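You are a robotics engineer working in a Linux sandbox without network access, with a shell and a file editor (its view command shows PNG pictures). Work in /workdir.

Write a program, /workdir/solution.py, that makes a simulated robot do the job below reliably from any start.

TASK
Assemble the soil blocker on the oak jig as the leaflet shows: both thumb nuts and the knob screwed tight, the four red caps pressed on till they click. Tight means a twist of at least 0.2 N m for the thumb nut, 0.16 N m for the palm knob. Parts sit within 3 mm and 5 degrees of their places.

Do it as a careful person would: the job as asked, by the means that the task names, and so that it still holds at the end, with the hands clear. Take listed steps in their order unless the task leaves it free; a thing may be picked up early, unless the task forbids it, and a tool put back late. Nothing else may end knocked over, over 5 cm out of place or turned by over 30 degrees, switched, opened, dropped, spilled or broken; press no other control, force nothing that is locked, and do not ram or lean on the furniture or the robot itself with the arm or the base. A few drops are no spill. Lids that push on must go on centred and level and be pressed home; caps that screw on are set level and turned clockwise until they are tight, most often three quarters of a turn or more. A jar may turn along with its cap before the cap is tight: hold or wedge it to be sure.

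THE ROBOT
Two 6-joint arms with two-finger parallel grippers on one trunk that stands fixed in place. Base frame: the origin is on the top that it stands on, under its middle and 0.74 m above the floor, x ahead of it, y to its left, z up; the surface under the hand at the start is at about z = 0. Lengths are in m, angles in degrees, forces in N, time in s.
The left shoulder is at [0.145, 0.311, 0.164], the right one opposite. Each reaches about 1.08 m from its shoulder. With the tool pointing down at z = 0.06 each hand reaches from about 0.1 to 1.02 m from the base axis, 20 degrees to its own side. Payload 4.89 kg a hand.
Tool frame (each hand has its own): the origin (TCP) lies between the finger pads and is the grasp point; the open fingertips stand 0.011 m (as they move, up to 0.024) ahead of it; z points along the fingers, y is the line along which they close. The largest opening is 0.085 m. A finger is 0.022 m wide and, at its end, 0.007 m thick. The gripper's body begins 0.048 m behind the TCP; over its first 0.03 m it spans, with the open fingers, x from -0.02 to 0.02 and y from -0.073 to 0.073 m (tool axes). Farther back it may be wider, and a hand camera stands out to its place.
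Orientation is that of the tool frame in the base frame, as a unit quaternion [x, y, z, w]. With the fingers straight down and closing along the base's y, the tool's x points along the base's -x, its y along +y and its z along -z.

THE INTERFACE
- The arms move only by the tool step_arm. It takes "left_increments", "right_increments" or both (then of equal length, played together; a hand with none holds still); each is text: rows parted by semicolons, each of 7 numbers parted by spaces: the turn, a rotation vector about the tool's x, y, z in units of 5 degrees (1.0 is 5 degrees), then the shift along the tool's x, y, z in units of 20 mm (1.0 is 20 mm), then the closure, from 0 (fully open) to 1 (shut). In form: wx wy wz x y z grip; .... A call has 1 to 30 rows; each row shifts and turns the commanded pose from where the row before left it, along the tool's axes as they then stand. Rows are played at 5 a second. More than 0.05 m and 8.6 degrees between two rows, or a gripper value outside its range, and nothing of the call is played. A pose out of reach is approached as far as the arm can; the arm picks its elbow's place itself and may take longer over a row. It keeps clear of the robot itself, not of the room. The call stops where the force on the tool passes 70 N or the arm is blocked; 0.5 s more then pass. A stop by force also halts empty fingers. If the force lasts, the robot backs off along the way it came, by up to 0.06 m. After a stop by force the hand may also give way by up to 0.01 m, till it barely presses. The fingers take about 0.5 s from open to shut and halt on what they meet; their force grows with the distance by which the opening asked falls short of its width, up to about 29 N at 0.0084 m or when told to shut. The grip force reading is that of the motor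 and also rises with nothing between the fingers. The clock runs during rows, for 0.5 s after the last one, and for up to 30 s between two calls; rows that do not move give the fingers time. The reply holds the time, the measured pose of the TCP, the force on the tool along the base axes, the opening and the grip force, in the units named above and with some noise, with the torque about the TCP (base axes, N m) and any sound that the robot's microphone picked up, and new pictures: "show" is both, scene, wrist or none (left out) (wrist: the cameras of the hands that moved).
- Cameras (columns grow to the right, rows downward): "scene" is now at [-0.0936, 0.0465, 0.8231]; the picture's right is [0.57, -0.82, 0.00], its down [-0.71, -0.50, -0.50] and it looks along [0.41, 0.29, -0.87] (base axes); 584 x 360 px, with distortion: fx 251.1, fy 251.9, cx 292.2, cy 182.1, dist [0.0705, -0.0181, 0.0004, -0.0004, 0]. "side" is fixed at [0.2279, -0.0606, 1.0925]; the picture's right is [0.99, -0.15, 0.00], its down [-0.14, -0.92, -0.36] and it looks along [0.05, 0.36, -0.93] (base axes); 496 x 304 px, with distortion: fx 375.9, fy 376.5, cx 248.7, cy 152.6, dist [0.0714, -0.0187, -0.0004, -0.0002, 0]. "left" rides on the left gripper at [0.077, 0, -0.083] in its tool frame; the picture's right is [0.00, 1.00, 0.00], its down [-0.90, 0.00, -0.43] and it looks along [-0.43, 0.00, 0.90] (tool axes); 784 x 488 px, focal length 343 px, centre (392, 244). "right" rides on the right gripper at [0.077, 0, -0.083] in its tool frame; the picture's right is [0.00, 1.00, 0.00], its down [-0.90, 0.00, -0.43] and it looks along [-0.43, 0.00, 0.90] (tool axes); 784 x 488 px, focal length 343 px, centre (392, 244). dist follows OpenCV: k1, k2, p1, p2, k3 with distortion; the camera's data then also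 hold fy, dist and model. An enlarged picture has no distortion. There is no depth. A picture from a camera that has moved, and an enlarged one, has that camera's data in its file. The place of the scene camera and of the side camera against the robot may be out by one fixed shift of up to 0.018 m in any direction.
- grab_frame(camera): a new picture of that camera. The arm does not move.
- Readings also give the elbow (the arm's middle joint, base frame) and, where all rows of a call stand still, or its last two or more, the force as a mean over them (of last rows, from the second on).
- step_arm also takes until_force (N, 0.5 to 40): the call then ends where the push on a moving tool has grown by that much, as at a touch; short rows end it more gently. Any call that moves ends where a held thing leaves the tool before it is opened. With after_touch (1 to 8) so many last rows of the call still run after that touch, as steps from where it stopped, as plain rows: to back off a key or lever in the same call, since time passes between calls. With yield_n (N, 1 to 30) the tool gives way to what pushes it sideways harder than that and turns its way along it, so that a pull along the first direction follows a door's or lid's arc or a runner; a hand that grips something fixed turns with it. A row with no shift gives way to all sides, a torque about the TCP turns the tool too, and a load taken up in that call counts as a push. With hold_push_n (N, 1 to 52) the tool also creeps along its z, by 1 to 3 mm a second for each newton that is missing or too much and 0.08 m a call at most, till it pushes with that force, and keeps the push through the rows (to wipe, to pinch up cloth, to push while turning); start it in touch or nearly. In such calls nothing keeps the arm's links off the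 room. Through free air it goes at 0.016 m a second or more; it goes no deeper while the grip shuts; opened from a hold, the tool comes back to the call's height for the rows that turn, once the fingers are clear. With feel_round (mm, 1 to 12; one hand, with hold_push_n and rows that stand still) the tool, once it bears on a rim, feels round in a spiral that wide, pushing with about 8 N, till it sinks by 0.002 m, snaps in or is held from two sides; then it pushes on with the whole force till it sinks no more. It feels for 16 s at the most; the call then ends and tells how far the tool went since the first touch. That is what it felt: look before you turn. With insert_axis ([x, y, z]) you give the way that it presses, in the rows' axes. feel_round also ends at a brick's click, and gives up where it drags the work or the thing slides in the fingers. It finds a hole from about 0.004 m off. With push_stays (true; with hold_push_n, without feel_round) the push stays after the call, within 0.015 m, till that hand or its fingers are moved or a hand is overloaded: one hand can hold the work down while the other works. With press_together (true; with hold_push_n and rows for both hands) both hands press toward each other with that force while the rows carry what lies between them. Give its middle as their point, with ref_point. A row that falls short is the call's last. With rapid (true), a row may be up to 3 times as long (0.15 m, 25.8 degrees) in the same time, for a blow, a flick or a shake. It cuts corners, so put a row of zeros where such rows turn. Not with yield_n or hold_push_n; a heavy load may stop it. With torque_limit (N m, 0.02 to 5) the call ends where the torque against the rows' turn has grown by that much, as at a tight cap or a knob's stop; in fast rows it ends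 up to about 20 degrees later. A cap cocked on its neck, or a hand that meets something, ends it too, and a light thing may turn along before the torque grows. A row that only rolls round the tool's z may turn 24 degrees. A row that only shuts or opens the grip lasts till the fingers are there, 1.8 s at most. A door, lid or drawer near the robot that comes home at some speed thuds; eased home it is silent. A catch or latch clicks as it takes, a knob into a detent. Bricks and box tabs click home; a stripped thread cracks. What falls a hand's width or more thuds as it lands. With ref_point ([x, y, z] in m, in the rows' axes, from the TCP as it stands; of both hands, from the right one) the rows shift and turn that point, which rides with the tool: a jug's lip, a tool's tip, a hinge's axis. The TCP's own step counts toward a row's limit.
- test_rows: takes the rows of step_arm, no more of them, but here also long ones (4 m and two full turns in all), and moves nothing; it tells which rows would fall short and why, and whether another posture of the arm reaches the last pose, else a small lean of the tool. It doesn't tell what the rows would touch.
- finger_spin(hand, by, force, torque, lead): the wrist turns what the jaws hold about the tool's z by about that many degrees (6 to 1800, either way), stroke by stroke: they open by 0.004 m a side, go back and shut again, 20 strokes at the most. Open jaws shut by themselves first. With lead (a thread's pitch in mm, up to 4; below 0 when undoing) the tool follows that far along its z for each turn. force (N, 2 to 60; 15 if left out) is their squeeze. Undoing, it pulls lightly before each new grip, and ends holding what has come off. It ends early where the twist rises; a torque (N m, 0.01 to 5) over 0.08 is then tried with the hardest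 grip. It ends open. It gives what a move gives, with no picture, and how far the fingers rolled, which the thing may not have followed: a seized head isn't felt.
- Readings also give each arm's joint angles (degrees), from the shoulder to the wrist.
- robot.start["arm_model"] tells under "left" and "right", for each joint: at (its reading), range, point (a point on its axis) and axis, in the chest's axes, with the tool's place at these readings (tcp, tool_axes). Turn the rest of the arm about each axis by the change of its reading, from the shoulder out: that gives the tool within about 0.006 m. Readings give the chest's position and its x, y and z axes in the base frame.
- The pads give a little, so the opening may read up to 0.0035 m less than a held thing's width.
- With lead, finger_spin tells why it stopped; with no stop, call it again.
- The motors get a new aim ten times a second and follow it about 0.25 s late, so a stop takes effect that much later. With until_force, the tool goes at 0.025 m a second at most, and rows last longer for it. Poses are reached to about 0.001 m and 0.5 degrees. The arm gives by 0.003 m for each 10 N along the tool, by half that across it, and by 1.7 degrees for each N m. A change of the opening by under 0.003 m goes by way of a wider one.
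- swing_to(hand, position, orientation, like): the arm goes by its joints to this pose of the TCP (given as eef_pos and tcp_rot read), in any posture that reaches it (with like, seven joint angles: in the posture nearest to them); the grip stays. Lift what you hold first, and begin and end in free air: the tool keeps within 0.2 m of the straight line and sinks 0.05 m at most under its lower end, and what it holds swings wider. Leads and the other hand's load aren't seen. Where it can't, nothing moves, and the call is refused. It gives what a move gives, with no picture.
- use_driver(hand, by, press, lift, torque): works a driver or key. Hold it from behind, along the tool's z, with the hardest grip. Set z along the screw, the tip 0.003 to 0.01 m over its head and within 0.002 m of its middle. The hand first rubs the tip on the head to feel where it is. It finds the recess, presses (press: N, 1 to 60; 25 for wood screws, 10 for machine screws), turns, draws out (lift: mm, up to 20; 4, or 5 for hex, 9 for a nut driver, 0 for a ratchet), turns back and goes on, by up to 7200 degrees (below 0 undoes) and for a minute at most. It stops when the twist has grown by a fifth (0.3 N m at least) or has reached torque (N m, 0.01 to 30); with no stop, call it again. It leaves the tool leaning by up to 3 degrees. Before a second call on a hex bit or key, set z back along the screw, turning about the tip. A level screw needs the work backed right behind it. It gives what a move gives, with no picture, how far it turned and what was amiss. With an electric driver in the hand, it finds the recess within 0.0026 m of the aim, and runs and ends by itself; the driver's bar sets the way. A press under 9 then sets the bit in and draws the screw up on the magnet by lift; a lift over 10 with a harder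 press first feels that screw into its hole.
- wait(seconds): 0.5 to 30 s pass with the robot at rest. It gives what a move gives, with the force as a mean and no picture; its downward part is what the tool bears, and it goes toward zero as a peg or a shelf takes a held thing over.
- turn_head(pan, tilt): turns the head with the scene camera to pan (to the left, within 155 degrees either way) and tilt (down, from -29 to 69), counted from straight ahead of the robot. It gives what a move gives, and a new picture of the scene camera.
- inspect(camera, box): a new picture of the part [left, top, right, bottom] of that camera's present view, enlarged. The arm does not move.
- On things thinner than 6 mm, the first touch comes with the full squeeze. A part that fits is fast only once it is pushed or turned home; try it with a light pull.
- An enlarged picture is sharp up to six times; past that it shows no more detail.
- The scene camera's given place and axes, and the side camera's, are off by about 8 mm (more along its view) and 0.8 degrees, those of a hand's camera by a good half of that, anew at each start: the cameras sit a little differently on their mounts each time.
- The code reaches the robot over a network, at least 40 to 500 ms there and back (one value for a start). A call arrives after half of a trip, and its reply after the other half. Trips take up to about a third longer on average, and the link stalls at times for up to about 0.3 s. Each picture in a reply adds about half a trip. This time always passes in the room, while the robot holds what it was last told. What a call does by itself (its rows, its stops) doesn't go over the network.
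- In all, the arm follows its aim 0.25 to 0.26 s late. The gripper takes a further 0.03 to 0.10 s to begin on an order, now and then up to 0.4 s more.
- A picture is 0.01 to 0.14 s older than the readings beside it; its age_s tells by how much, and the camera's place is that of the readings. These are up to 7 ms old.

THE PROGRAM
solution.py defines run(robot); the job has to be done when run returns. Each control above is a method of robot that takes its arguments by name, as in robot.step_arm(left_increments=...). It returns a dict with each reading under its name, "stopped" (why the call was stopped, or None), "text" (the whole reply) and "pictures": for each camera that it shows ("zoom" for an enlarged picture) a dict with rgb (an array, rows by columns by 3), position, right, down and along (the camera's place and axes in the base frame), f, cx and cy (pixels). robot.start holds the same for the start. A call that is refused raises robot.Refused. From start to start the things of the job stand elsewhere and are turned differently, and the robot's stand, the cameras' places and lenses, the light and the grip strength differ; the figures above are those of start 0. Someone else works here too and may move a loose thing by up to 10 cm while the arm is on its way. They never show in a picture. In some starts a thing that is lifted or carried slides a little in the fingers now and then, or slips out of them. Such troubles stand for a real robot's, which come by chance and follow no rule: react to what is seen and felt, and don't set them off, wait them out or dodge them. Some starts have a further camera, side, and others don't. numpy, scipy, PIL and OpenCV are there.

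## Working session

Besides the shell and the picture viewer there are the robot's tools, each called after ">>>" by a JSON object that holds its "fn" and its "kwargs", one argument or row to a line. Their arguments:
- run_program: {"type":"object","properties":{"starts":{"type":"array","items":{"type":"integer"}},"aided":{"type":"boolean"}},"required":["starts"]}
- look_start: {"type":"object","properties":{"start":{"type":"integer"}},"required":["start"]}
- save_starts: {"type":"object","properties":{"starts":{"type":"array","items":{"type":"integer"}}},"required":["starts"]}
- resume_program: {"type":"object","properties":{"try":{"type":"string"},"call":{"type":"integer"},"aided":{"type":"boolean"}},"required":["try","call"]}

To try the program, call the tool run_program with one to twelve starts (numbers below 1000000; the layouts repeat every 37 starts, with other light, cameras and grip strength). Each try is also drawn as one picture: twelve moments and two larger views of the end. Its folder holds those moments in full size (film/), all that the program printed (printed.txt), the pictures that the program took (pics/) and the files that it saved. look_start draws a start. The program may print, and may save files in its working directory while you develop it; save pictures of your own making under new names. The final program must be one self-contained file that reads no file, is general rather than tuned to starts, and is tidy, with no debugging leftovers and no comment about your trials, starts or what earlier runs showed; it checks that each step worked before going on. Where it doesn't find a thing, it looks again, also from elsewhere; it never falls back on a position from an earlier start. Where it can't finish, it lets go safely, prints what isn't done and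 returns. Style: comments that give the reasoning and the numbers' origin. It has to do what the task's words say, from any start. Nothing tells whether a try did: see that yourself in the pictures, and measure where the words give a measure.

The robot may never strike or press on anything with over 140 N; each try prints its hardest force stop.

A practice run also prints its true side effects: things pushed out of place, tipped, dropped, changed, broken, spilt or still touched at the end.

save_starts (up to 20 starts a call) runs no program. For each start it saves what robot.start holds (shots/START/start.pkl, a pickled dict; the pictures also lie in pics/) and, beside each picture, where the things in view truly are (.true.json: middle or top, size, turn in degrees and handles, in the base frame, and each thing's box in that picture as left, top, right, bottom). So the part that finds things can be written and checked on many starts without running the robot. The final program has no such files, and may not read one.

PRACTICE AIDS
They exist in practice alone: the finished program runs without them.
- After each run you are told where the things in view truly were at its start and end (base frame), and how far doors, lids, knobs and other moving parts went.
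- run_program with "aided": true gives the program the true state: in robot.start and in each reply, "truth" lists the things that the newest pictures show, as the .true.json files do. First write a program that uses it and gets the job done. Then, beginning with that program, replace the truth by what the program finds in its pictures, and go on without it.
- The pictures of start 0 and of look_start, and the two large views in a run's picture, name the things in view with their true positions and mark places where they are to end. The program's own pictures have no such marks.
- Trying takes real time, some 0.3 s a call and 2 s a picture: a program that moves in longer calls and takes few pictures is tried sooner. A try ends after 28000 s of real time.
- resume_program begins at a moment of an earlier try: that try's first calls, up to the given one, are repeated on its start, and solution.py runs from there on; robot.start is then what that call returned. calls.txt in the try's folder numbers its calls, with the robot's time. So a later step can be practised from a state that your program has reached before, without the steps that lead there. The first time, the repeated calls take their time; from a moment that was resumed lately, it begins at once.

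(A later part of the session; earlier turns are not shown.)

>>> {"fn": "run_program", "kwargs": {
  "starts": [0],
  "aided": true
}}

```text
start 0: the program crashed; ended at 381 s after 249 calls; force stops 0; side effects: sb ejector2 is still touched; picture: runs/031_start0/film.png
truly, at the start (base frame, m): four-cell mould middle [0.494, 0.533, 0.053], turned -89.0 degrees; guide bar middle [0.354, 0.464, 0.019], turned -85.0 degrees; press bar middle [0.414, 0.468, 0.025], turned -85.0 degrees; ejector middle [0.529, 0.319, 0.077], turned -100.0 degrees; spring middle [0.328, 0.198, 0.041], turned 81.0 degrees; ejector middle [0.608, 0.305, 0.077], turned -100.0 degrees; spring middle [0.318, 0.135, 0.041], turned 81.0 degrees; ejector middle [0.515, 0.24, 0.077], turned -100.0 degrees; spring middle [0.384, 0.189, 0.041], turned 81.0 degrees; ejector middle [0.594, 0.226, 0.077], turned -100.0 degrees; spring middle [0.374, 0.126, 0.041], turned 81.0 degrees; push cap middle [0.215, 0.216, 0.016], turned 81.0 degrees; push cap middle [0.205, 0.152, 0.016], turned 81.0 degrees; push cap middle [0.271, 0.207, 0.016], turned 81.0 degrees; push cap middle [0.261, 0.143, 0.016], turned 81.0 degrees; thumb nut middle [0.159, 0.224, 0.015], turned 81.0 degrees
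truly, at the end (base frame, m): four-cell mould middle [0.263, 0.471, 0.073], turned -90.0 degrees; guide bar middle [0.354, 0.464, 0.019], turned -85.0 degrees; press bar middle [0.414, 0.468, 0.025], turned -85.0 degrees; ejector middle [0.529, 0.319, 0.077], turned -100.0 degrees; spring middle [0.328, 0.198, 0.041], turned 81.0 degrees; ejector middle [0.608, 0.305, 0.077], turned -100.0 degrees; spring middle [0.318, 0.135, 0.041], turned 81.0 degrees; ejector middle [0.265, 0.55, 0.197], turned -110.0 degrees; spring middle [0.384, 0.189, 0.041], turned 81.0 degrees; ejector middle [0.594, 0.226, 0.077], turned -100.0 degrees; spring middle [0.374, 0.126, 0.041], turned 81.0 degrees; push cap middle [0.215, 0.216, 0.016], turned 81.0 degrees; push cap middle [0.205, 0.152, 0.016], turned 81.0 degrees; push cap middle [0.271, 0.207, 0.016], turned 81.0 degrees; push cap middle [0.261, 0.143, 0.016], turned 81.0 degrees; thumb nut middle [0.159, 0.224, 0.015], turned 81.0 degrees
ejector 1: it has turned in the fingers
ejector 1: it does not go onto its seat
Traceback (most recent call last):
  File "solution.py", line 1418, in assemble
    self.step(part, k)
    ~~~~~~~~~^^^^^^^^^
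  File "solution.py", line 1488, in g
    try: r = f(s, *a, **k)
             ~^^^^^^^^^^^^
  File "solution.py", line 1398, in step
    self.fit_part(part, k)
    ~~~~~~~~~~~~~^^^^^^^^^
  File "solution.py", line 1305, in fit_part
    thing = self.insert(part, grip, seat)
  File "solution.py", line 1488, in g
    try: r = f(s, *a, **k)
             ~^^^^^^^^^^^^
  File "solution.py", line 1251, in insert
    raise Setback("it does not go onto its seat")
<run_path>.Setback: it does not go onto its seat

During handling of the above exception, another exception occurred:

Traceback (most recent call last):
  File "solution.py", line 1512, in run
    _run(_Robot(robot)); _log('end', 'cpu', time.process_time())
    ~~~~^^^^^^^^^^^^^^^
  File "solution.py", line 1434, in run
    job.assemble()
    ~~~~~~~~~~~~^^
  File "solution.py", line 1426, in assemble
    self.set_down(part, self.spare_seats(part))
    ~~~~~~~~~~~~~^^^^^^^^^^^^^^^^^^^^^^^^^^^^^^
  File "solution.py", line 1488, in g
    try: r = f(s, *a, **k)
             ~^^^^^^^^^^^^
  File "solution.py", line 1214, in set_down
    self.travel(tool.shifted(HEADROOM * UP))
    ~~~~~~~~~~~^^^^^^^^^^^^^^^^^^^^^^^^^^^^^
  File "solution.py", line 990, in travel
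    raise Setback("there is no clear way for the arm")
<run_path>.Setback: there is no clear way for the arm
```

```bash
cd /workdir; ls; wc -l src/*.py; cat runs/031_start0/log.txt | cut -c1-260 | tail -120
```

```text
ba0.py
dev.py
e1.py
e10.py
e11.py
e12.py
e13.py
e14.py
e2.py
e3.py
e4.py
e5.py
e6.py
e7.py
e7b.py
e8.py
e9.py
exp_common.py
fit1.py
lib0.py
lib1.py
mk.sh
montage.py
pics
runs
shots
showD.py
solution.py
src
start0
t1.py
t10.py
t11.py
t12.py
t13.py
t14.py
t15.py
t2.py
t3.py
t4.py
t5.py
t6.py
t7.py
t8.py
t9.py
trace.py
v
   13 src/0_head.py
   93 src/a_geometry.py
  199 src/b_shapes.py
  123 src/c_camera.py
   83 src/d_fit.py
   66 src/e_scan.py
  143 src/f_hand.py
   65 src/g_parts.py
  167 src/h_plan.py
  487 src/i_job.py
 1439 total
[    36 c19] take_stock 
[    36 c19]   -> bench 0.8 jig [262.6 469.7   0.8] y90.1 t0.0 mould:1 ejector:4 guide bar:1 thumb nut:2 spring:4 press bar:1 cap:4 knob:1
[    36 c19] step mould 0
[    73 c25]   fit close_in mould v9 q0.88 [493.6 531.9   0.3] y91.3 t0.1 d[-0.1 -0.7 -0. ] true [494. 533.  53.] foot 0 y-89.0 t0
[    73 c25] pick mould
[    83 c30]   -> tool [-88.7  -0.1   9.9] lean 10 w 0.0542
[    83 c30] insert mould
[    83 c31]   fit refit mould v10 q1.00 [493.3 531.8  30. ] y-88.7 t0.5 d[-0.   0.3 -0.3] true [494. 533.  82.] foot 30 y-89.0 t0
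[    88 c34]   fit refit mould v11 q1.00 [262.8 469.9  85.2] y-90.0 t0.3 d[ 0.1  0.  -0.1] true [263. 470. 138.] foot 83 y-90.0 t1
[    95 c36]    step: [262.8 470.4  95.1] [-1.3, 0.2, -5.0] 0.0542 stopped in row 19 (left hand): the force on the tool changed by as much as was asked; the commanded 
[    95 c36]   -> tool [-90.1  -0.   10.1] off [ 0.3  0.4 -0.5] click False
[   105 c41]   fit measure mould v12 q0.83 [262.6 470.4  20.6] y-90.1 t0.0 d[-0.3  0.4 -0.1] true [263. 471.  73.] foot 20 y-90.0 t0
[   105 c41] step ejector 0
[   105 c42]   fit measure mould v13 q0.82 [262.6 470.3  20.7] y-90.1 t0.0 d[ 0.  -0.1 -0.1] true [263. 471.  73.] foot 20 y-90.0 t0
[   113 c47]   fit close_in ejector v14 q0.92 [515.1 239.5   6.3] y80.2 t0.1 d[0.  0.3 0.1] true [515. 240.  77.] foot 6 y-100.0 t0
[   113 c47] pick ejector
[   126 c57]    settle 0.6,-0.4,-0.20 -0.6,-0.3,0.28 0.4,0.4,0.28 0.4,0.3,-0.20 -0.1,-0.4,-0.20 -0.1,-0.4,-0.20 -0.1,-0.4,0.27 0.2,0.1,-0.24
[   131 c60]   -> tool [-9.8  0.  24.9] lean 25 w 0.008
[   131 c60] insert ejector
[   131 c61]   fit refit ejector v15 q0.84 [516.2 239.7  36.6] y-9.6 t0.3 d[ 0.3  0.  -0.4] true [516. 240. 108.] foot 37 y-100.0 t0
[   131 c61]  ! insert Setback('it has turned in the fingers')
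[   131 c61]  ! step Setback('it has turned in the fingers')
[   131 c61] set_down ejector
[   142 c63]    step: [493.8 532.6 135.9] [0.1, -0.5, 0.5] 0.008 stopped in row 21 (left hand): the force on the tool changed by as much as was asked; the commanded 
[   145 c65] step ejector 0
[   150 c68]   fit measure mould v16 q0.82 [262.9 470.4  20.7] y-90.1 t0.0 d[ 0.3  0.1 -0.1] true [263. 471.  73.] foot 20 y-90.0 t0
[   150 c68] search ejector
[   173 c80] take_stock 
[   173 c80]   -> bench 0.8 jig [262.6 469.7   0.8] y90.1 t0.0 mould:0 ejector:4 guide bar:1 thumb nut:2 spring:4 press bar:1 cap:4 knob:1
[   193 c89]   fit examine ejector v23 q0.90 [491.6 532.4   0.1] y80.2 t0.0 d[ 0.1  0.  -0.1] true [492. 533.  71.] foot 0 y-100.0 t0
[   193 c89]   -> ['[491.6 532.4   0.1] y80.2 t0.0', '[528.9 318.    6.4] y80.2 t0.0', '[593.9 225.5   6.2] y80.3 t0.0', '[607.6 304.3   6.5] y80.3 t0.0']
[   200 c94]   fit close_in ejector v24 q0.94 [491.5 532.5   0.3] y80.2 t0.1 d[-0.2  0.2  0.2] true [492. 533.  71.] foot 0 y-100.0 t0
[   200 c94] pick ejector
[   206 c97]    settle -0.3,1.1,-0.09
[   211 c100]   -> tool [-9.8 -0.  24.9] lean 25 w 0.0081
[   211 c100] insert ejector
[   211 c101]   fit refit ejector v25 q0.58 [491.9 531.7  30.2] y-10.0 t0.5 d[-0.1 -0.3 -0.3] true [493. 533.  82.] foot 11 y-100.0 t0
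[   211 c101]   fit refit ejector v25 q0.58 [491.9 531.7  30.2] y-10.0 t0.5 d[-0.1 -0.3 -0.3] true [493. 533.  82.] foot 11 y-100.0 t0
[   217 c104]   fit refit ejector v26 q0.62 [259.4 545.7 106.9] y-0.6 t1.0 d[-1.6  0.  -0.2] true [277. 547. 160.] foot 85 y-102.0 t15
[   217 c104]   fit refit ejector v26 q0.62 [259.4 545.7 106.9] y-0.6 t1.0 d[-1.6  0.  -0.2] true [277. 547. 160.] foot 85 y-102.0 t15
[   221 c107]   fit refit ejector v27 q0.83 [259.7 547.7 102.4] y0.0 t1.7 d[-2.6 -0.  -1.2] true [266. 549. 168.] foot 96 y-103.0 t3
[   223 c110]   fit refit ejector v28 q0.82 [263.7 548.8 101.2] y-0.1 t0.1 d[-0.7 -0.  -1.3] true [268. 550. 168.] foot 95 y-104.0 t4
[   236 c122]    step: [272.8 548.  233.3] [0.1, 0.7, -1.3] 0.0075 stopped in row 3 (left hand): the force on the tool changed by as much as was asked; the commanded p
[   236 c122]    settle 1.4,-1.0,-0.01 -0.6,-0.2,0.09 -0.6,-0.4,0.09 -0.2,-0.3,0.09 -0.3,-0.6,0.09 0.2,-0.7,-0.01 0.3,-0.6,0.04 -0.2,0.6,-0.21 -0.6,0.2,-0.16 -0.6,0.0,-0.01
[   237 c124]   fit refit ejector v29 q0.78 [262.7 545.4  96.2] y1.2 t0.4 d[ 0.1 -0.5 -0.7] true [265. 548. 179.] foot 107 y-112.0 t0
[   250 c136]    step: [274.4 548.4 231.5] [-0.5, 0.4, 0.5] 0.0075 stopped in row 3 (left hand): the force on the tool changed by as much as was asked; the commanded p
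[   250 c136]    settle -0.3,-0.6,0.11 0.3,0.3,0.11 0.0,1.1,0.11 0.7,-1.0,0.06 0.7,-0.8,0.06 -0.5,1.0,0.11 -0.4,1.0,0.11 -0.8,-0.0,-0.30 0.2,0.8,-0.30 0.9,-1.0,-0.10
[   252 c138]   fit refit ejector v30 q0.69 [267.6 547.4  96.5] y-1.0 t1.6 d[ 2.2 -0.1  0.6] true [266. 549. 179.] foot 107 y-113.0 t0
[   252 c138]   fit refit ejector v30 q0.69 [267.6 547.4  96.5] y-1.0 t1.6 d[ 2.2 -0.1  0.6] true [266. 549. 179.] foot 107 y-113.0 t0
[   256 c141]   fit refit ejector v31 q0.81 [262.6 548.  102.3] y-0.1 t0.0 d[ 0.1  0.  -0.9] true [266. 549. 197.] foot 125 y-113.0 t2
[   266 c149]    step: [273.2 548.2 231.9] [0.2, -0.1, 0.7] 0.0075 stopped in row 8 (left hand): the force on the tool changed by as much as was asked; the commanded p
[   266 c149]    settle -0.3,-0.4,0.00 0.6,-0.0,0.00 0.3,1.2,-0.09 0.0,-0.8,0.05 1.1,-0.3,0.00 -0.9,1.5,-0.09
[   268 c151]   fit refit ejector v32 q0.84 [264.8 547.   95.2] y-0.0 t0.0 d[ 0.2  0.  -1.2] true [268. 548. 191.] foot 119 y-113.0 t2
[   282 c163]    step: [270.4 548.3 232.2] [-0.2, -0.2, 1.7] 0.0075 stopped in row 8 (left hand): the force on the tool changed by as much as was asked; the commanded p
[   282 c163]    settle 0.2,1.0,-0.05 0.3,0.8,-0.14 0.3,0.5,-0.09 -0.1,-1.2,-0.16 0.0,-0.5,0.21 0.9,0.0,0.31 -0.8,0.3,0.00 -0.5,0.3,-0.15 -0.5,0.0,-0.10 -0.5,-0.1,-0.10
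[   284 c165]   fit refit ejector v33 q0.81 [261.  548.   94.8] y-0.0 t0.0 d[-0. -0. -1.] true [264. 549. 192.] foot 120 y-113.0 t2
[   298 c177]    step: [272.  550.1 232.3] [0.4, -0.2, 0.1] 0.0075 stopped in row 8 (left hand): the force on the tool changed by as much as was asked; the commanded p
[   298 c177]    settle -0.7,0.8,0.37 -0.3,0.0,-0.14 -0.3,0.0,-0.14 1.1,0.8,-0.03 0.3,0.4,-0.03 -0.3,-1.5,-0.10 -0.3,0.3,0.22 -0.3,0.0,0.27 -0.3,0.0,0.27 -0.3,0.1,-0.24
[   300 c179]   fit refit ejector v34 q0.83 [262.2 548.6  94.6] y0.2 t0.0 d[ 0.1  0.  -1. ] true [265. 550. 193.] foot 121 y-112.0 t2
[   314 c191]    step: [272.1 548.5 232.4] [0.2, -0.2, 0.8] 0.0075 stopped in row 9 (left hand): the force on the tool changed by as much as was asked; the commanded p
[   314 c191]    settle 2.0,-0.2,0.17 -1.3,-0.1,0.17 -1.0,-0.3,0.22 0.7,0.4,-0.24 0.5,0.5,0.18 -0.6,-0.2,-0.24 -1.1,0.2,-0.08 -0.5,-0.2,-0.24 0.9,-0.8,0.37 -1.2,0.3,-0.08
[   316 c193]   fit refit ejector v35 q0.85 [261.5 546.3  94. ] y0.0 t0.0 d[-0.2 -0.  -1.1] true [265. 547. 193.] foot 121 y-112.0 t2
[   330 c205]    step: [273.7 550.2 232.1] [0.1, -0.6, 0.0] 0.0075 stopped in row 9 (left hand): the force on the tool changed by as much as was asked; the commanded p
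[   330 c205]    settle -2.0,-0.6,-0.09 -1.2,-0.0,-0.09 -1.2,-0.0,-0.09 0.2,1.2,0.33 0.7,-1.8,-0.10 0.1,-0.4,-0.04 0.1,1.0,0.02 0.3,-0.5,-0.04 0.6,-0.6,-0.04 -0.7,0.8,-0.03
[   332 c207]   fit refit ejector v36 q0.81 [264.2 549.3  95. ] y-0.0 t0.0 d[-0.1 -0.  -0.9] true [267. 551. 195.] foot 123 y-111.0 t2
[   346 c219]    step: [270.5 547.9 232.5] [0.1, 0.1, 0.4] 0.0075 stopped in row 10 (left hand): the force on the tool changed by as much as was asked; the commanded 
[   346 c219]    settle -0.2,0.2,0.38 -0.6,0.9,-0.24 -0.6,0.8,0.38 0.1,0.2,-0.24 0.1,0.2,-0.24 0.9,-1.3,0.47 -0.4,1.2,-0.29 -0.4,1.0,-0.14 0.9,-1.2,0.31 -0.1,1.1,-0.14
[   348 c221]   fit refit ejector v37 q0.83 [263.1 547.9  94.5] y0.2 t0.0 d[ 0.7  0.1 -1. ] true [265. 549. 196.] foot 124 y-110.0 t2
[   362 c233]    step: [274.3 546.4 232.4] [0.8, -0.2, 1.4] 0.0075 stopped in row 10 (left hand): the force on the tool changed by as much as was asked; the commanded 
[   362 c233]    settle -1.0,-0.7,0.22 -0.6,0.6,0.23 -0.4,0.0,0.18 -0.4,-0.2,-0.29 0.8,0.6,0.33 0.5,0.3,0.13 -1.3,0.5,-0.39 0.8,-0.9,-0.08 0.8,-0.5,-0.13 0.2,0.4,-0.13
[   365 c235]   fit refit ejector v38 q0.77 [265.1 545.8  95.7] y-0.2 t0.0 d[-0.1 -0.  -0.7] true [267. 547. 197.] foot 126 y-111.0 t1
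[   379 c247]    step: [270.9 549.8 232.3] [0.5, 0.1, 0.2] 0.0075 stopped in row 10 (left hand): the force on the tool changed by as much as was asked; the commanded 
[   379 c247]    settle -0.1,-0.8,-0.02 -0.4,0.2,0.08 -0.3,0.1,0.08 0.2,-0.6,0.08 0.2,-0.6,0.08 0.6,1.4,-0.01 -0.6,0.1,0.08 -1.4,-0.3,-0.07 1.6,0.3,0.04 0.4,-0.5,-0.07
[   381 c249]   fit refit ejector v39 q0.70 [266.2 548.7  94.3] y0.8 t1.7 d[ 1.7  0.1 -1.3] true [265. 550. 197.] foot 125 y-110.0 t1
[   381 c249]   fit refit ejector v39 q0.70 [266.2 548.7  94.3] y0.8 t1.7 d[ 1.7  0.1 -1.3] true [265. 550. 197.] foot 125 y-110.0 t1
[   381 c249]  ! insert Setback('it does not go onto its seat')
[   381 c249]  ! step Setback('it does not go onto its seat')
[   381 c249] set_down ejector
[   381 c249]  ! set_down Setback('there is no clear way for the arm')
```

```bash
cd /workdir; cat src/0_head.py src/a_geometry.py src/b_shapes.py
```

```text
import functools
import itertools
from dataclasses import dataclass

import cv2
import numpy as np
from scipy.ndimage import gaussian_filter1d
from scipy.optimize import least_squares
from scipy.spatial import ConvexHull
from scipy.spatial.distance import cdist
from scipy.spatial.transform import Rotation as Rot


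# ---------------------------------------------------------------- geometry
UP = np.array([0.0, 0.0, 1.0])


def spin(angle):
    """Rotation matrix of a turn about the vertical (radians)."""
    return Rot.from_rotvec(angle * UP).as_matrix()


def down(yaw, lean=0.0):
    """Tool axes with the fingers down (degrees).

    At yaw 0 the fingers close along the base's y and the camera is on the
    robot's side. A positive lean moves the wrist away from the camera's side.
    """
    return spin(np.radians(yaw)) @ Rot.from_euler("y", 180 + lean, degrees=True).as_matrix()


def angles(axes):
    """Yaw, roll and lean of the tool, in degrees, as down() counts them."""
    return Rot.from_matrix(axes @ down(0).T).as_euler("ZXY", degrees=True)


def turn_between(a, b):
    """Rotation vector, in the base's axes, that takes axes a to axes b."""
    return Rot.from_matrix(b @ a.T).as_rotvec()


def wrap(angle, period):
    """The angle of least size that equals this one, given a symmetry period."""
    return (angle + period / 2) % period - period / 2


def unit(v):
    return v / np.maximum(np.linalg.norm(v, axis=-1, keepdims=True), 1e-12)


class Pose:
    """Place p and axes R of a tool or part. A part's z is its upright axis."""

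    def __init__(self, p, R=None):
        self.p = np.array(p, float)
        self.R = np.eye(3) if R is None else np.array(R, float)

    def __matmul__(self, other):
        return Pose(self.p + self.R @ other.p, self.R @ other.R)

    def inv(self):
        return Pose(-self.R.T @ self.p, self.R.T)

    def at(self, *point):
        return self.p + self.R @ np.array(point, float)

    def carry(self, points):
        """Points of this frame, in the frame that the pose is given in."""
        return self.p + points @ self.R.T

    def shifted(self, by):
        return Pose(self.p + by, self.R)

    def at_height(self, z):
        return Pose([self.p[0], self.p[1], z], self.R)

    def turned(self, centre, turn):
        """The pose after the rotation matrix `turn` about a point."""
        return Pose(centre + turn @ (self.p - centre), turn @ self.R)

    @property
    def yaw(self):
        return np.arctan2(self.R[1, 0], self.R[0, 0])

    @property
    def tilt(self):
        return np.degrees(np.arccos(np.clip(self.R[2, 2], -1, 1)))


def between(a, b, t):
    """A tool pose on the way from a to b. The yaw never goes round by the
    back, where the wrist has its stop."""
    mix = (1 - t) * angles(a.R) + t * angles(b.R)
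    return Pose(a.p + t * (b.p - a.p),
                Rot.from_euler("ZXY", mix, degrees=True).as_matrix() @ down(0))


def line(start, goal, step, turn=7.0):
    """Tool poses along a straight move that starts and ends gently."""
    rows = max(np.linalg.norm(goal.p - start.p) / step,
               np.linalg.norm(angles(goal.R) - angles(start.R)) / turn)
    speed = np.ones(int(np.ceil(rows)) + 2 if rows > 1 else 1)
    speed[[0, -1]] *= 0.4
    return [between(start, goal, t) for t in np.cumsum(speed) / speed.sum()]


# ------------------------------------------------------------------ shapes
# Sizes in this section are in mm. They were measured on the parts in enlarged
# pictures and by touch. A part's origin is the middle of its foot, x its length.
MM = 0.001
PITCH = 51.25                                # of the posts, cells and rod holes
CELLS = PITCH * np.array([1.5, 0.5, -0.5, -1.5])
STUD = 120.0                                 # from the mould's middle to a stud
FULL_OPEN = 0.085
BORDER, HOLE, RIDGE = range(3)               # kinds of edge


def block(length, width, low, high, x=0.0, y=0.0):
    """Corners of a box."""
    return np.array(list(itertools.product((x - length / 2, x + length / 2),
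                                           (y - width / 2, y + width / 2), (low, high))))


def turned(*profile, x=0.0):
    """Corners of a round piece with this profile of (height, radius)."""
    angles = np.linspace(0, 2 * np.pi, 32, endpoint=False)
    return np.array([(x + r * np.cos(a), r * np.sin(a), z) for z, r in profile for a in angles])


def edge(a, b, face, other_face, outward, kind, spacing):
    """Samples along an edge: place, direction, its two faces, outward, kind."""
    count = max(1, round(np.linalg.norm(b - a) / spacing))
    places = a + (np.arange(count)[:, None] + 0.5) / count * (b - a)
    return np.c_[places, np.tile([*unit(b - a), *face, *other_face, *outward, kind], (count, 1))]


def hole(corners, face=UP):
    """The rim of a hole in a flat face."""
    corners = corners * MM
    return np.vstack([edge(a, b, face, face, unit(corners.mean(0) - (a + b) / 2), HOLE, 0.003)
                      for a, b in zip(corners, np.roll(corners, 1, 0))])


def bore(radius, z, x=0.0, face=UP):
    return hole(turned((z, radius), x=x)[::2], face)


def ridge(a, b):
    """The bright top of a thin wall."""
    a, b = np.array(a) * MM, np.array(b) * MM
    return edge(a, b, UP, UP, unit(np.cross(b - a, UP)), RIDGE, 0.003)


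class Solid:
    """A convex piece."""

    def __init__(self, corners):
        self.hull = ConvexHull(corners * MM)
        self.planes = np.unique(self.hull.equations.round(6), axis=0)

    def edges(self, spacing):
        hull, found = self.hull, []
        for i, (facet, neighbours) in enumerate(zip(hull.simplices, hull.neighbors)):
            for k, j in enumerate(neighbours):
                n, m = hull.equations[[i, j], :3]
                if i < j and n @ m < 0.9999:
                    found.append(edge(*hull.points[np.delete(facet, k)], n, m, unit(n + m),
                                      BORDER, spacing))
        return np.vstack(found)

    def skin(self, spacing):
        """Points all over the surface."""
        found = []
        for corners in self.hull.points[self.hull.simplices]:
            n = int(np.linalg.norm(corners - np.roll(corners, 1, 0), axis=1).max() / spacing) + 1
            shares = [(i, j, n - i - j) for i in range(n + 1) for j in range(n + 1 - i)]
            found.append(np.array(shares) / n @ corners)
        found = np.vstack(found)
        return found[np.unique(np.round(found / spacing * 1.5), axis=0, return_index=True)[1]]

    def gap(self, points):
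        """About how far the points are outside; below zero inside."""
        return (points @ self.planes[:, :3].T + self.planes[:, 3]).max(-1)

    def cut(self, points, ways, margin=0.0):
        """Where the lines from the points along `ways` enter and leave the piece."""
        here = points @ self.planes[:, :3].T + self.planes[:, 3] - margin
        rise = ways @ self.planes[:, :3].T
        crossing = -here / np.where(abs(rise) < 1e-12, 1e-12, rise)
        return (np.where(rise < -1e-12, crossing, -np.inf).max(-1),
                np.where(rise < -1e-12, np.inf, crossing).min(-1))

    def hides(self, points, eye):
        """Whether the piece lies between the eye and each point."""
        enters, leaves = self.cut(points, eye - points)
        return np.maximum(enters, 0) < np.minimum(leaves, 1)


class Shape:
    """What a part looks like: convex pieces, and marks on their faces.

    Seen from above it shows best at the height `level`, and looks the same
    after a turn by `period` degrees (0 for any). `tint` weighs the log colour
    so that the part is higher than anything round it; a part that has one is
    fitted by its outline in that signal alone. `bulk` are pieces that take up
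    room but show no dependable edge.
    """

    def __init__(self, name, level, period, pieces, marks=(), bulk=(), tint=None, spacing=3.0):
        self.name, self.level, self.period = name, level * MM, period
        self.tint = None if tint is None else np.array(tint, np.float32)
        self.solids = [Solid(corners) for corners in (*pieces, *bulk)]
        self.samples = np.vstack([s.edges(spacing * MM) for s in self.solids[:len(pieces)]]
                                 + list(marks))
        self.corners = np.vstack([s.hull.points for s in self.solids])
        self.middle = (self.corners.min(0) + self.corners.max(0)) / 2
        self.size = np.ptp(self.corners, axis=0).max()
        self.skin = np.vstack([s.skin(np.clip(self.size / 30, 0.003, 0.02)) for s in self.solids])

    def edges_from(self, eye):
        """Places, directions, outward directions and kinds of the edges in sight."""
        place, _, n, m, _, kind = np.split(self.samples, [3, 6, 9, 12, 15], axis=1)
        first, second = (((eye - place) * face).sum(1) > 0 for face in (n, m))
        crease = ((n * m).sum(1) < 0.6) & (self.tint is None)  # over 53 degrees
        seen = self.samples[(first != second) | first & second & (crease | (kind[:, 0] != BORDER))]
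        lifted = seen[:, :3] + 0.0002 * (seen[:, 6:9] + seen[:, 9:12])
        seen = seen[~np.any([s.hides(lifted, eye) for s in self.solids], axis=0)]
        return seen[:, :3], seen[:, 3:6], seen[:, 12:15], seen[:, 15]


RED, DARK = (1, -1, 0), (-0.6, -0.3, 0.2)
ROD_TIP = ((138, 3.95), (141.3, 2))
JIG = Shape("jig", 66, 180, [block(272, 90, 0, 20)]
            + [np.r_[block(47.5, 47.5, 20, 61, x), block(40, 40, 61, 66, x)] for x in CELLS],
            [hole(block(15, 15, 66, 66, x)[[0, 2, 6, 4]]) for x in CELLS], spacing=8)
MOULD = Shape("mould", 75, 180, [block(30, 24, 82, 85, x) for x in (-119, 119)]
              + [turned((85, 3), (103, 3), (105, 2), x=x) for x in (-STUD, STUD)],
              [ridge((-101, y, 75), (101, y, 75)) for y in (-26.05, 26.05)]
              + [ridge((x, -24, 75), (x, 24, 75)) for x in (-102.9, -PITCH, 0, PITCH, 102.9)],
              bulk=[block(208, 54, 0, 75)], spacing=4)
EJECTOR = Shape("ejector", 12, 90, [block(46.5, 46.5, 10, 12), turned((12, 3.95), *ROD_TIP)],
                bulk=[block(12, 12, 0, 10)])
ROD = Shape("rod", 141, 0, [turned((132, 3.95), *ROD_TIP)], [bore(2, 141.3)], spacing=2)
GUIDE_BAR = Shape("guide bar", 10, 180, [block(268, 24, 0, 10)],
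                  [bore(r, z, x, face) for z, face in ((10, UP), (0, -UP))
                   for x, r in [(x, 5) for x in CELLS] + [(-STUD, 3.8), (STUD, 3.8)]], spacing=5)
PRESS_BAR = Shape("press bar", 10, 180, [block(190, 24, 0, 10), turned((10, 3.9), (22, 3.9))],
                  [bore(5, z, x, face) for z, face in ((10, UP), (0, -UP)) for x in CELLS], spacing=8)
NUT = Shape("thumb nut", 14, 0, [turned((0, 12.15), (0.6, 12.75), (13.4, 12.75), (14, 12.15))],
            [bore(r, z, face=face) for z, face in ((14, UP), (0, -UP)) for r in (3.5, 12.15)])
SPRING = Shape("spring", 65, 0, [turned((0.5, 6.85), (65.5, 6.85))], tint=DARK)
CAP = Shape("cap", 12, 0, [turned((0, 7.9), (12.4, 7.9), (15, 5))], tint=RED, spacing=2)
KNOB = Shape("knob", 42, 0, [turned((0, 11.5), (29.6, 11.5)),
                             turned((29.6, 20.75), (42.3, 20.75), (45, 14), (46, 5))], tint=DARK)


class Thing:
    """A shape at a pose."""

    def __init__(self, shape, pose):
        self.shape, self.pose = shape, pose

    @property
    def middle(self):
        return self.pose.at(*self.shape.middle)

    @property
    def corners(self):
        return self.pose.carry(self.shape.corners)

    def gap(self, points):
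        local = self.pose.inv().carry(points)
        return np.min([piece.gap(local) for piece in self.shape.solids], axis=0)

    def hides(self, points, eye):
        local = self.pose.inv()
        return np.any([piece.hides(local.carry(points), local.carry(eye))
                       for piece in self.shape.solids], axis=0)


def fingertip(opening):
    """How far the tips stand ahead of the TCP (m): 12 mm open, 25 mm shut, on an arc."""
    return np.sqrt(0.0575 ** 2 - (opening / 2 - 0.0057) ** 2) - 0.032


@functools.lru_cache(maxsize=None)
def fingers(opening):
    """Pads, finger backs and links in the tool frame, as pictures of the hand show them."""
    tip, pad = fingertip(opening) / MM, opening / 2 / MM
    side = [block(22, 8, tip - 39, tip, y=pad + 4.3),
            np.r_[block(16, 6, tip - 8, tip - 8, y=pad + 11),
                  block(28, 10, tip - 50, tip - 38, y=pad + 10)],
            np.r_[block(30, 30, tip - 50, tip - 42, y=pad + 17),
                  block(38, 58 + pad / 7, -74 - pad / 2, -63, y=37 + pad / 14)]]
    return [Solid(corners * [1, sign, 1]) for corners in side for sign in (1, -1)]


# The palm, the barrel, the box on its side, and the camera with its bracket.
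HAND_BODY = [Solid(corners) for corners in (
    np.r_[block(24, 50, -50, -48), block(24, 84, -104, -80)], turned((-200, 38), (-104, 38)),
    block(24, 34, -120, -84, x=-42),
    np.array([(x, y, z) for x, z in ((38, -125), (38, -117), (64, -95), (89, -84), (99, -105), (76, -116))
              for y in (-17, 17)]))]
```

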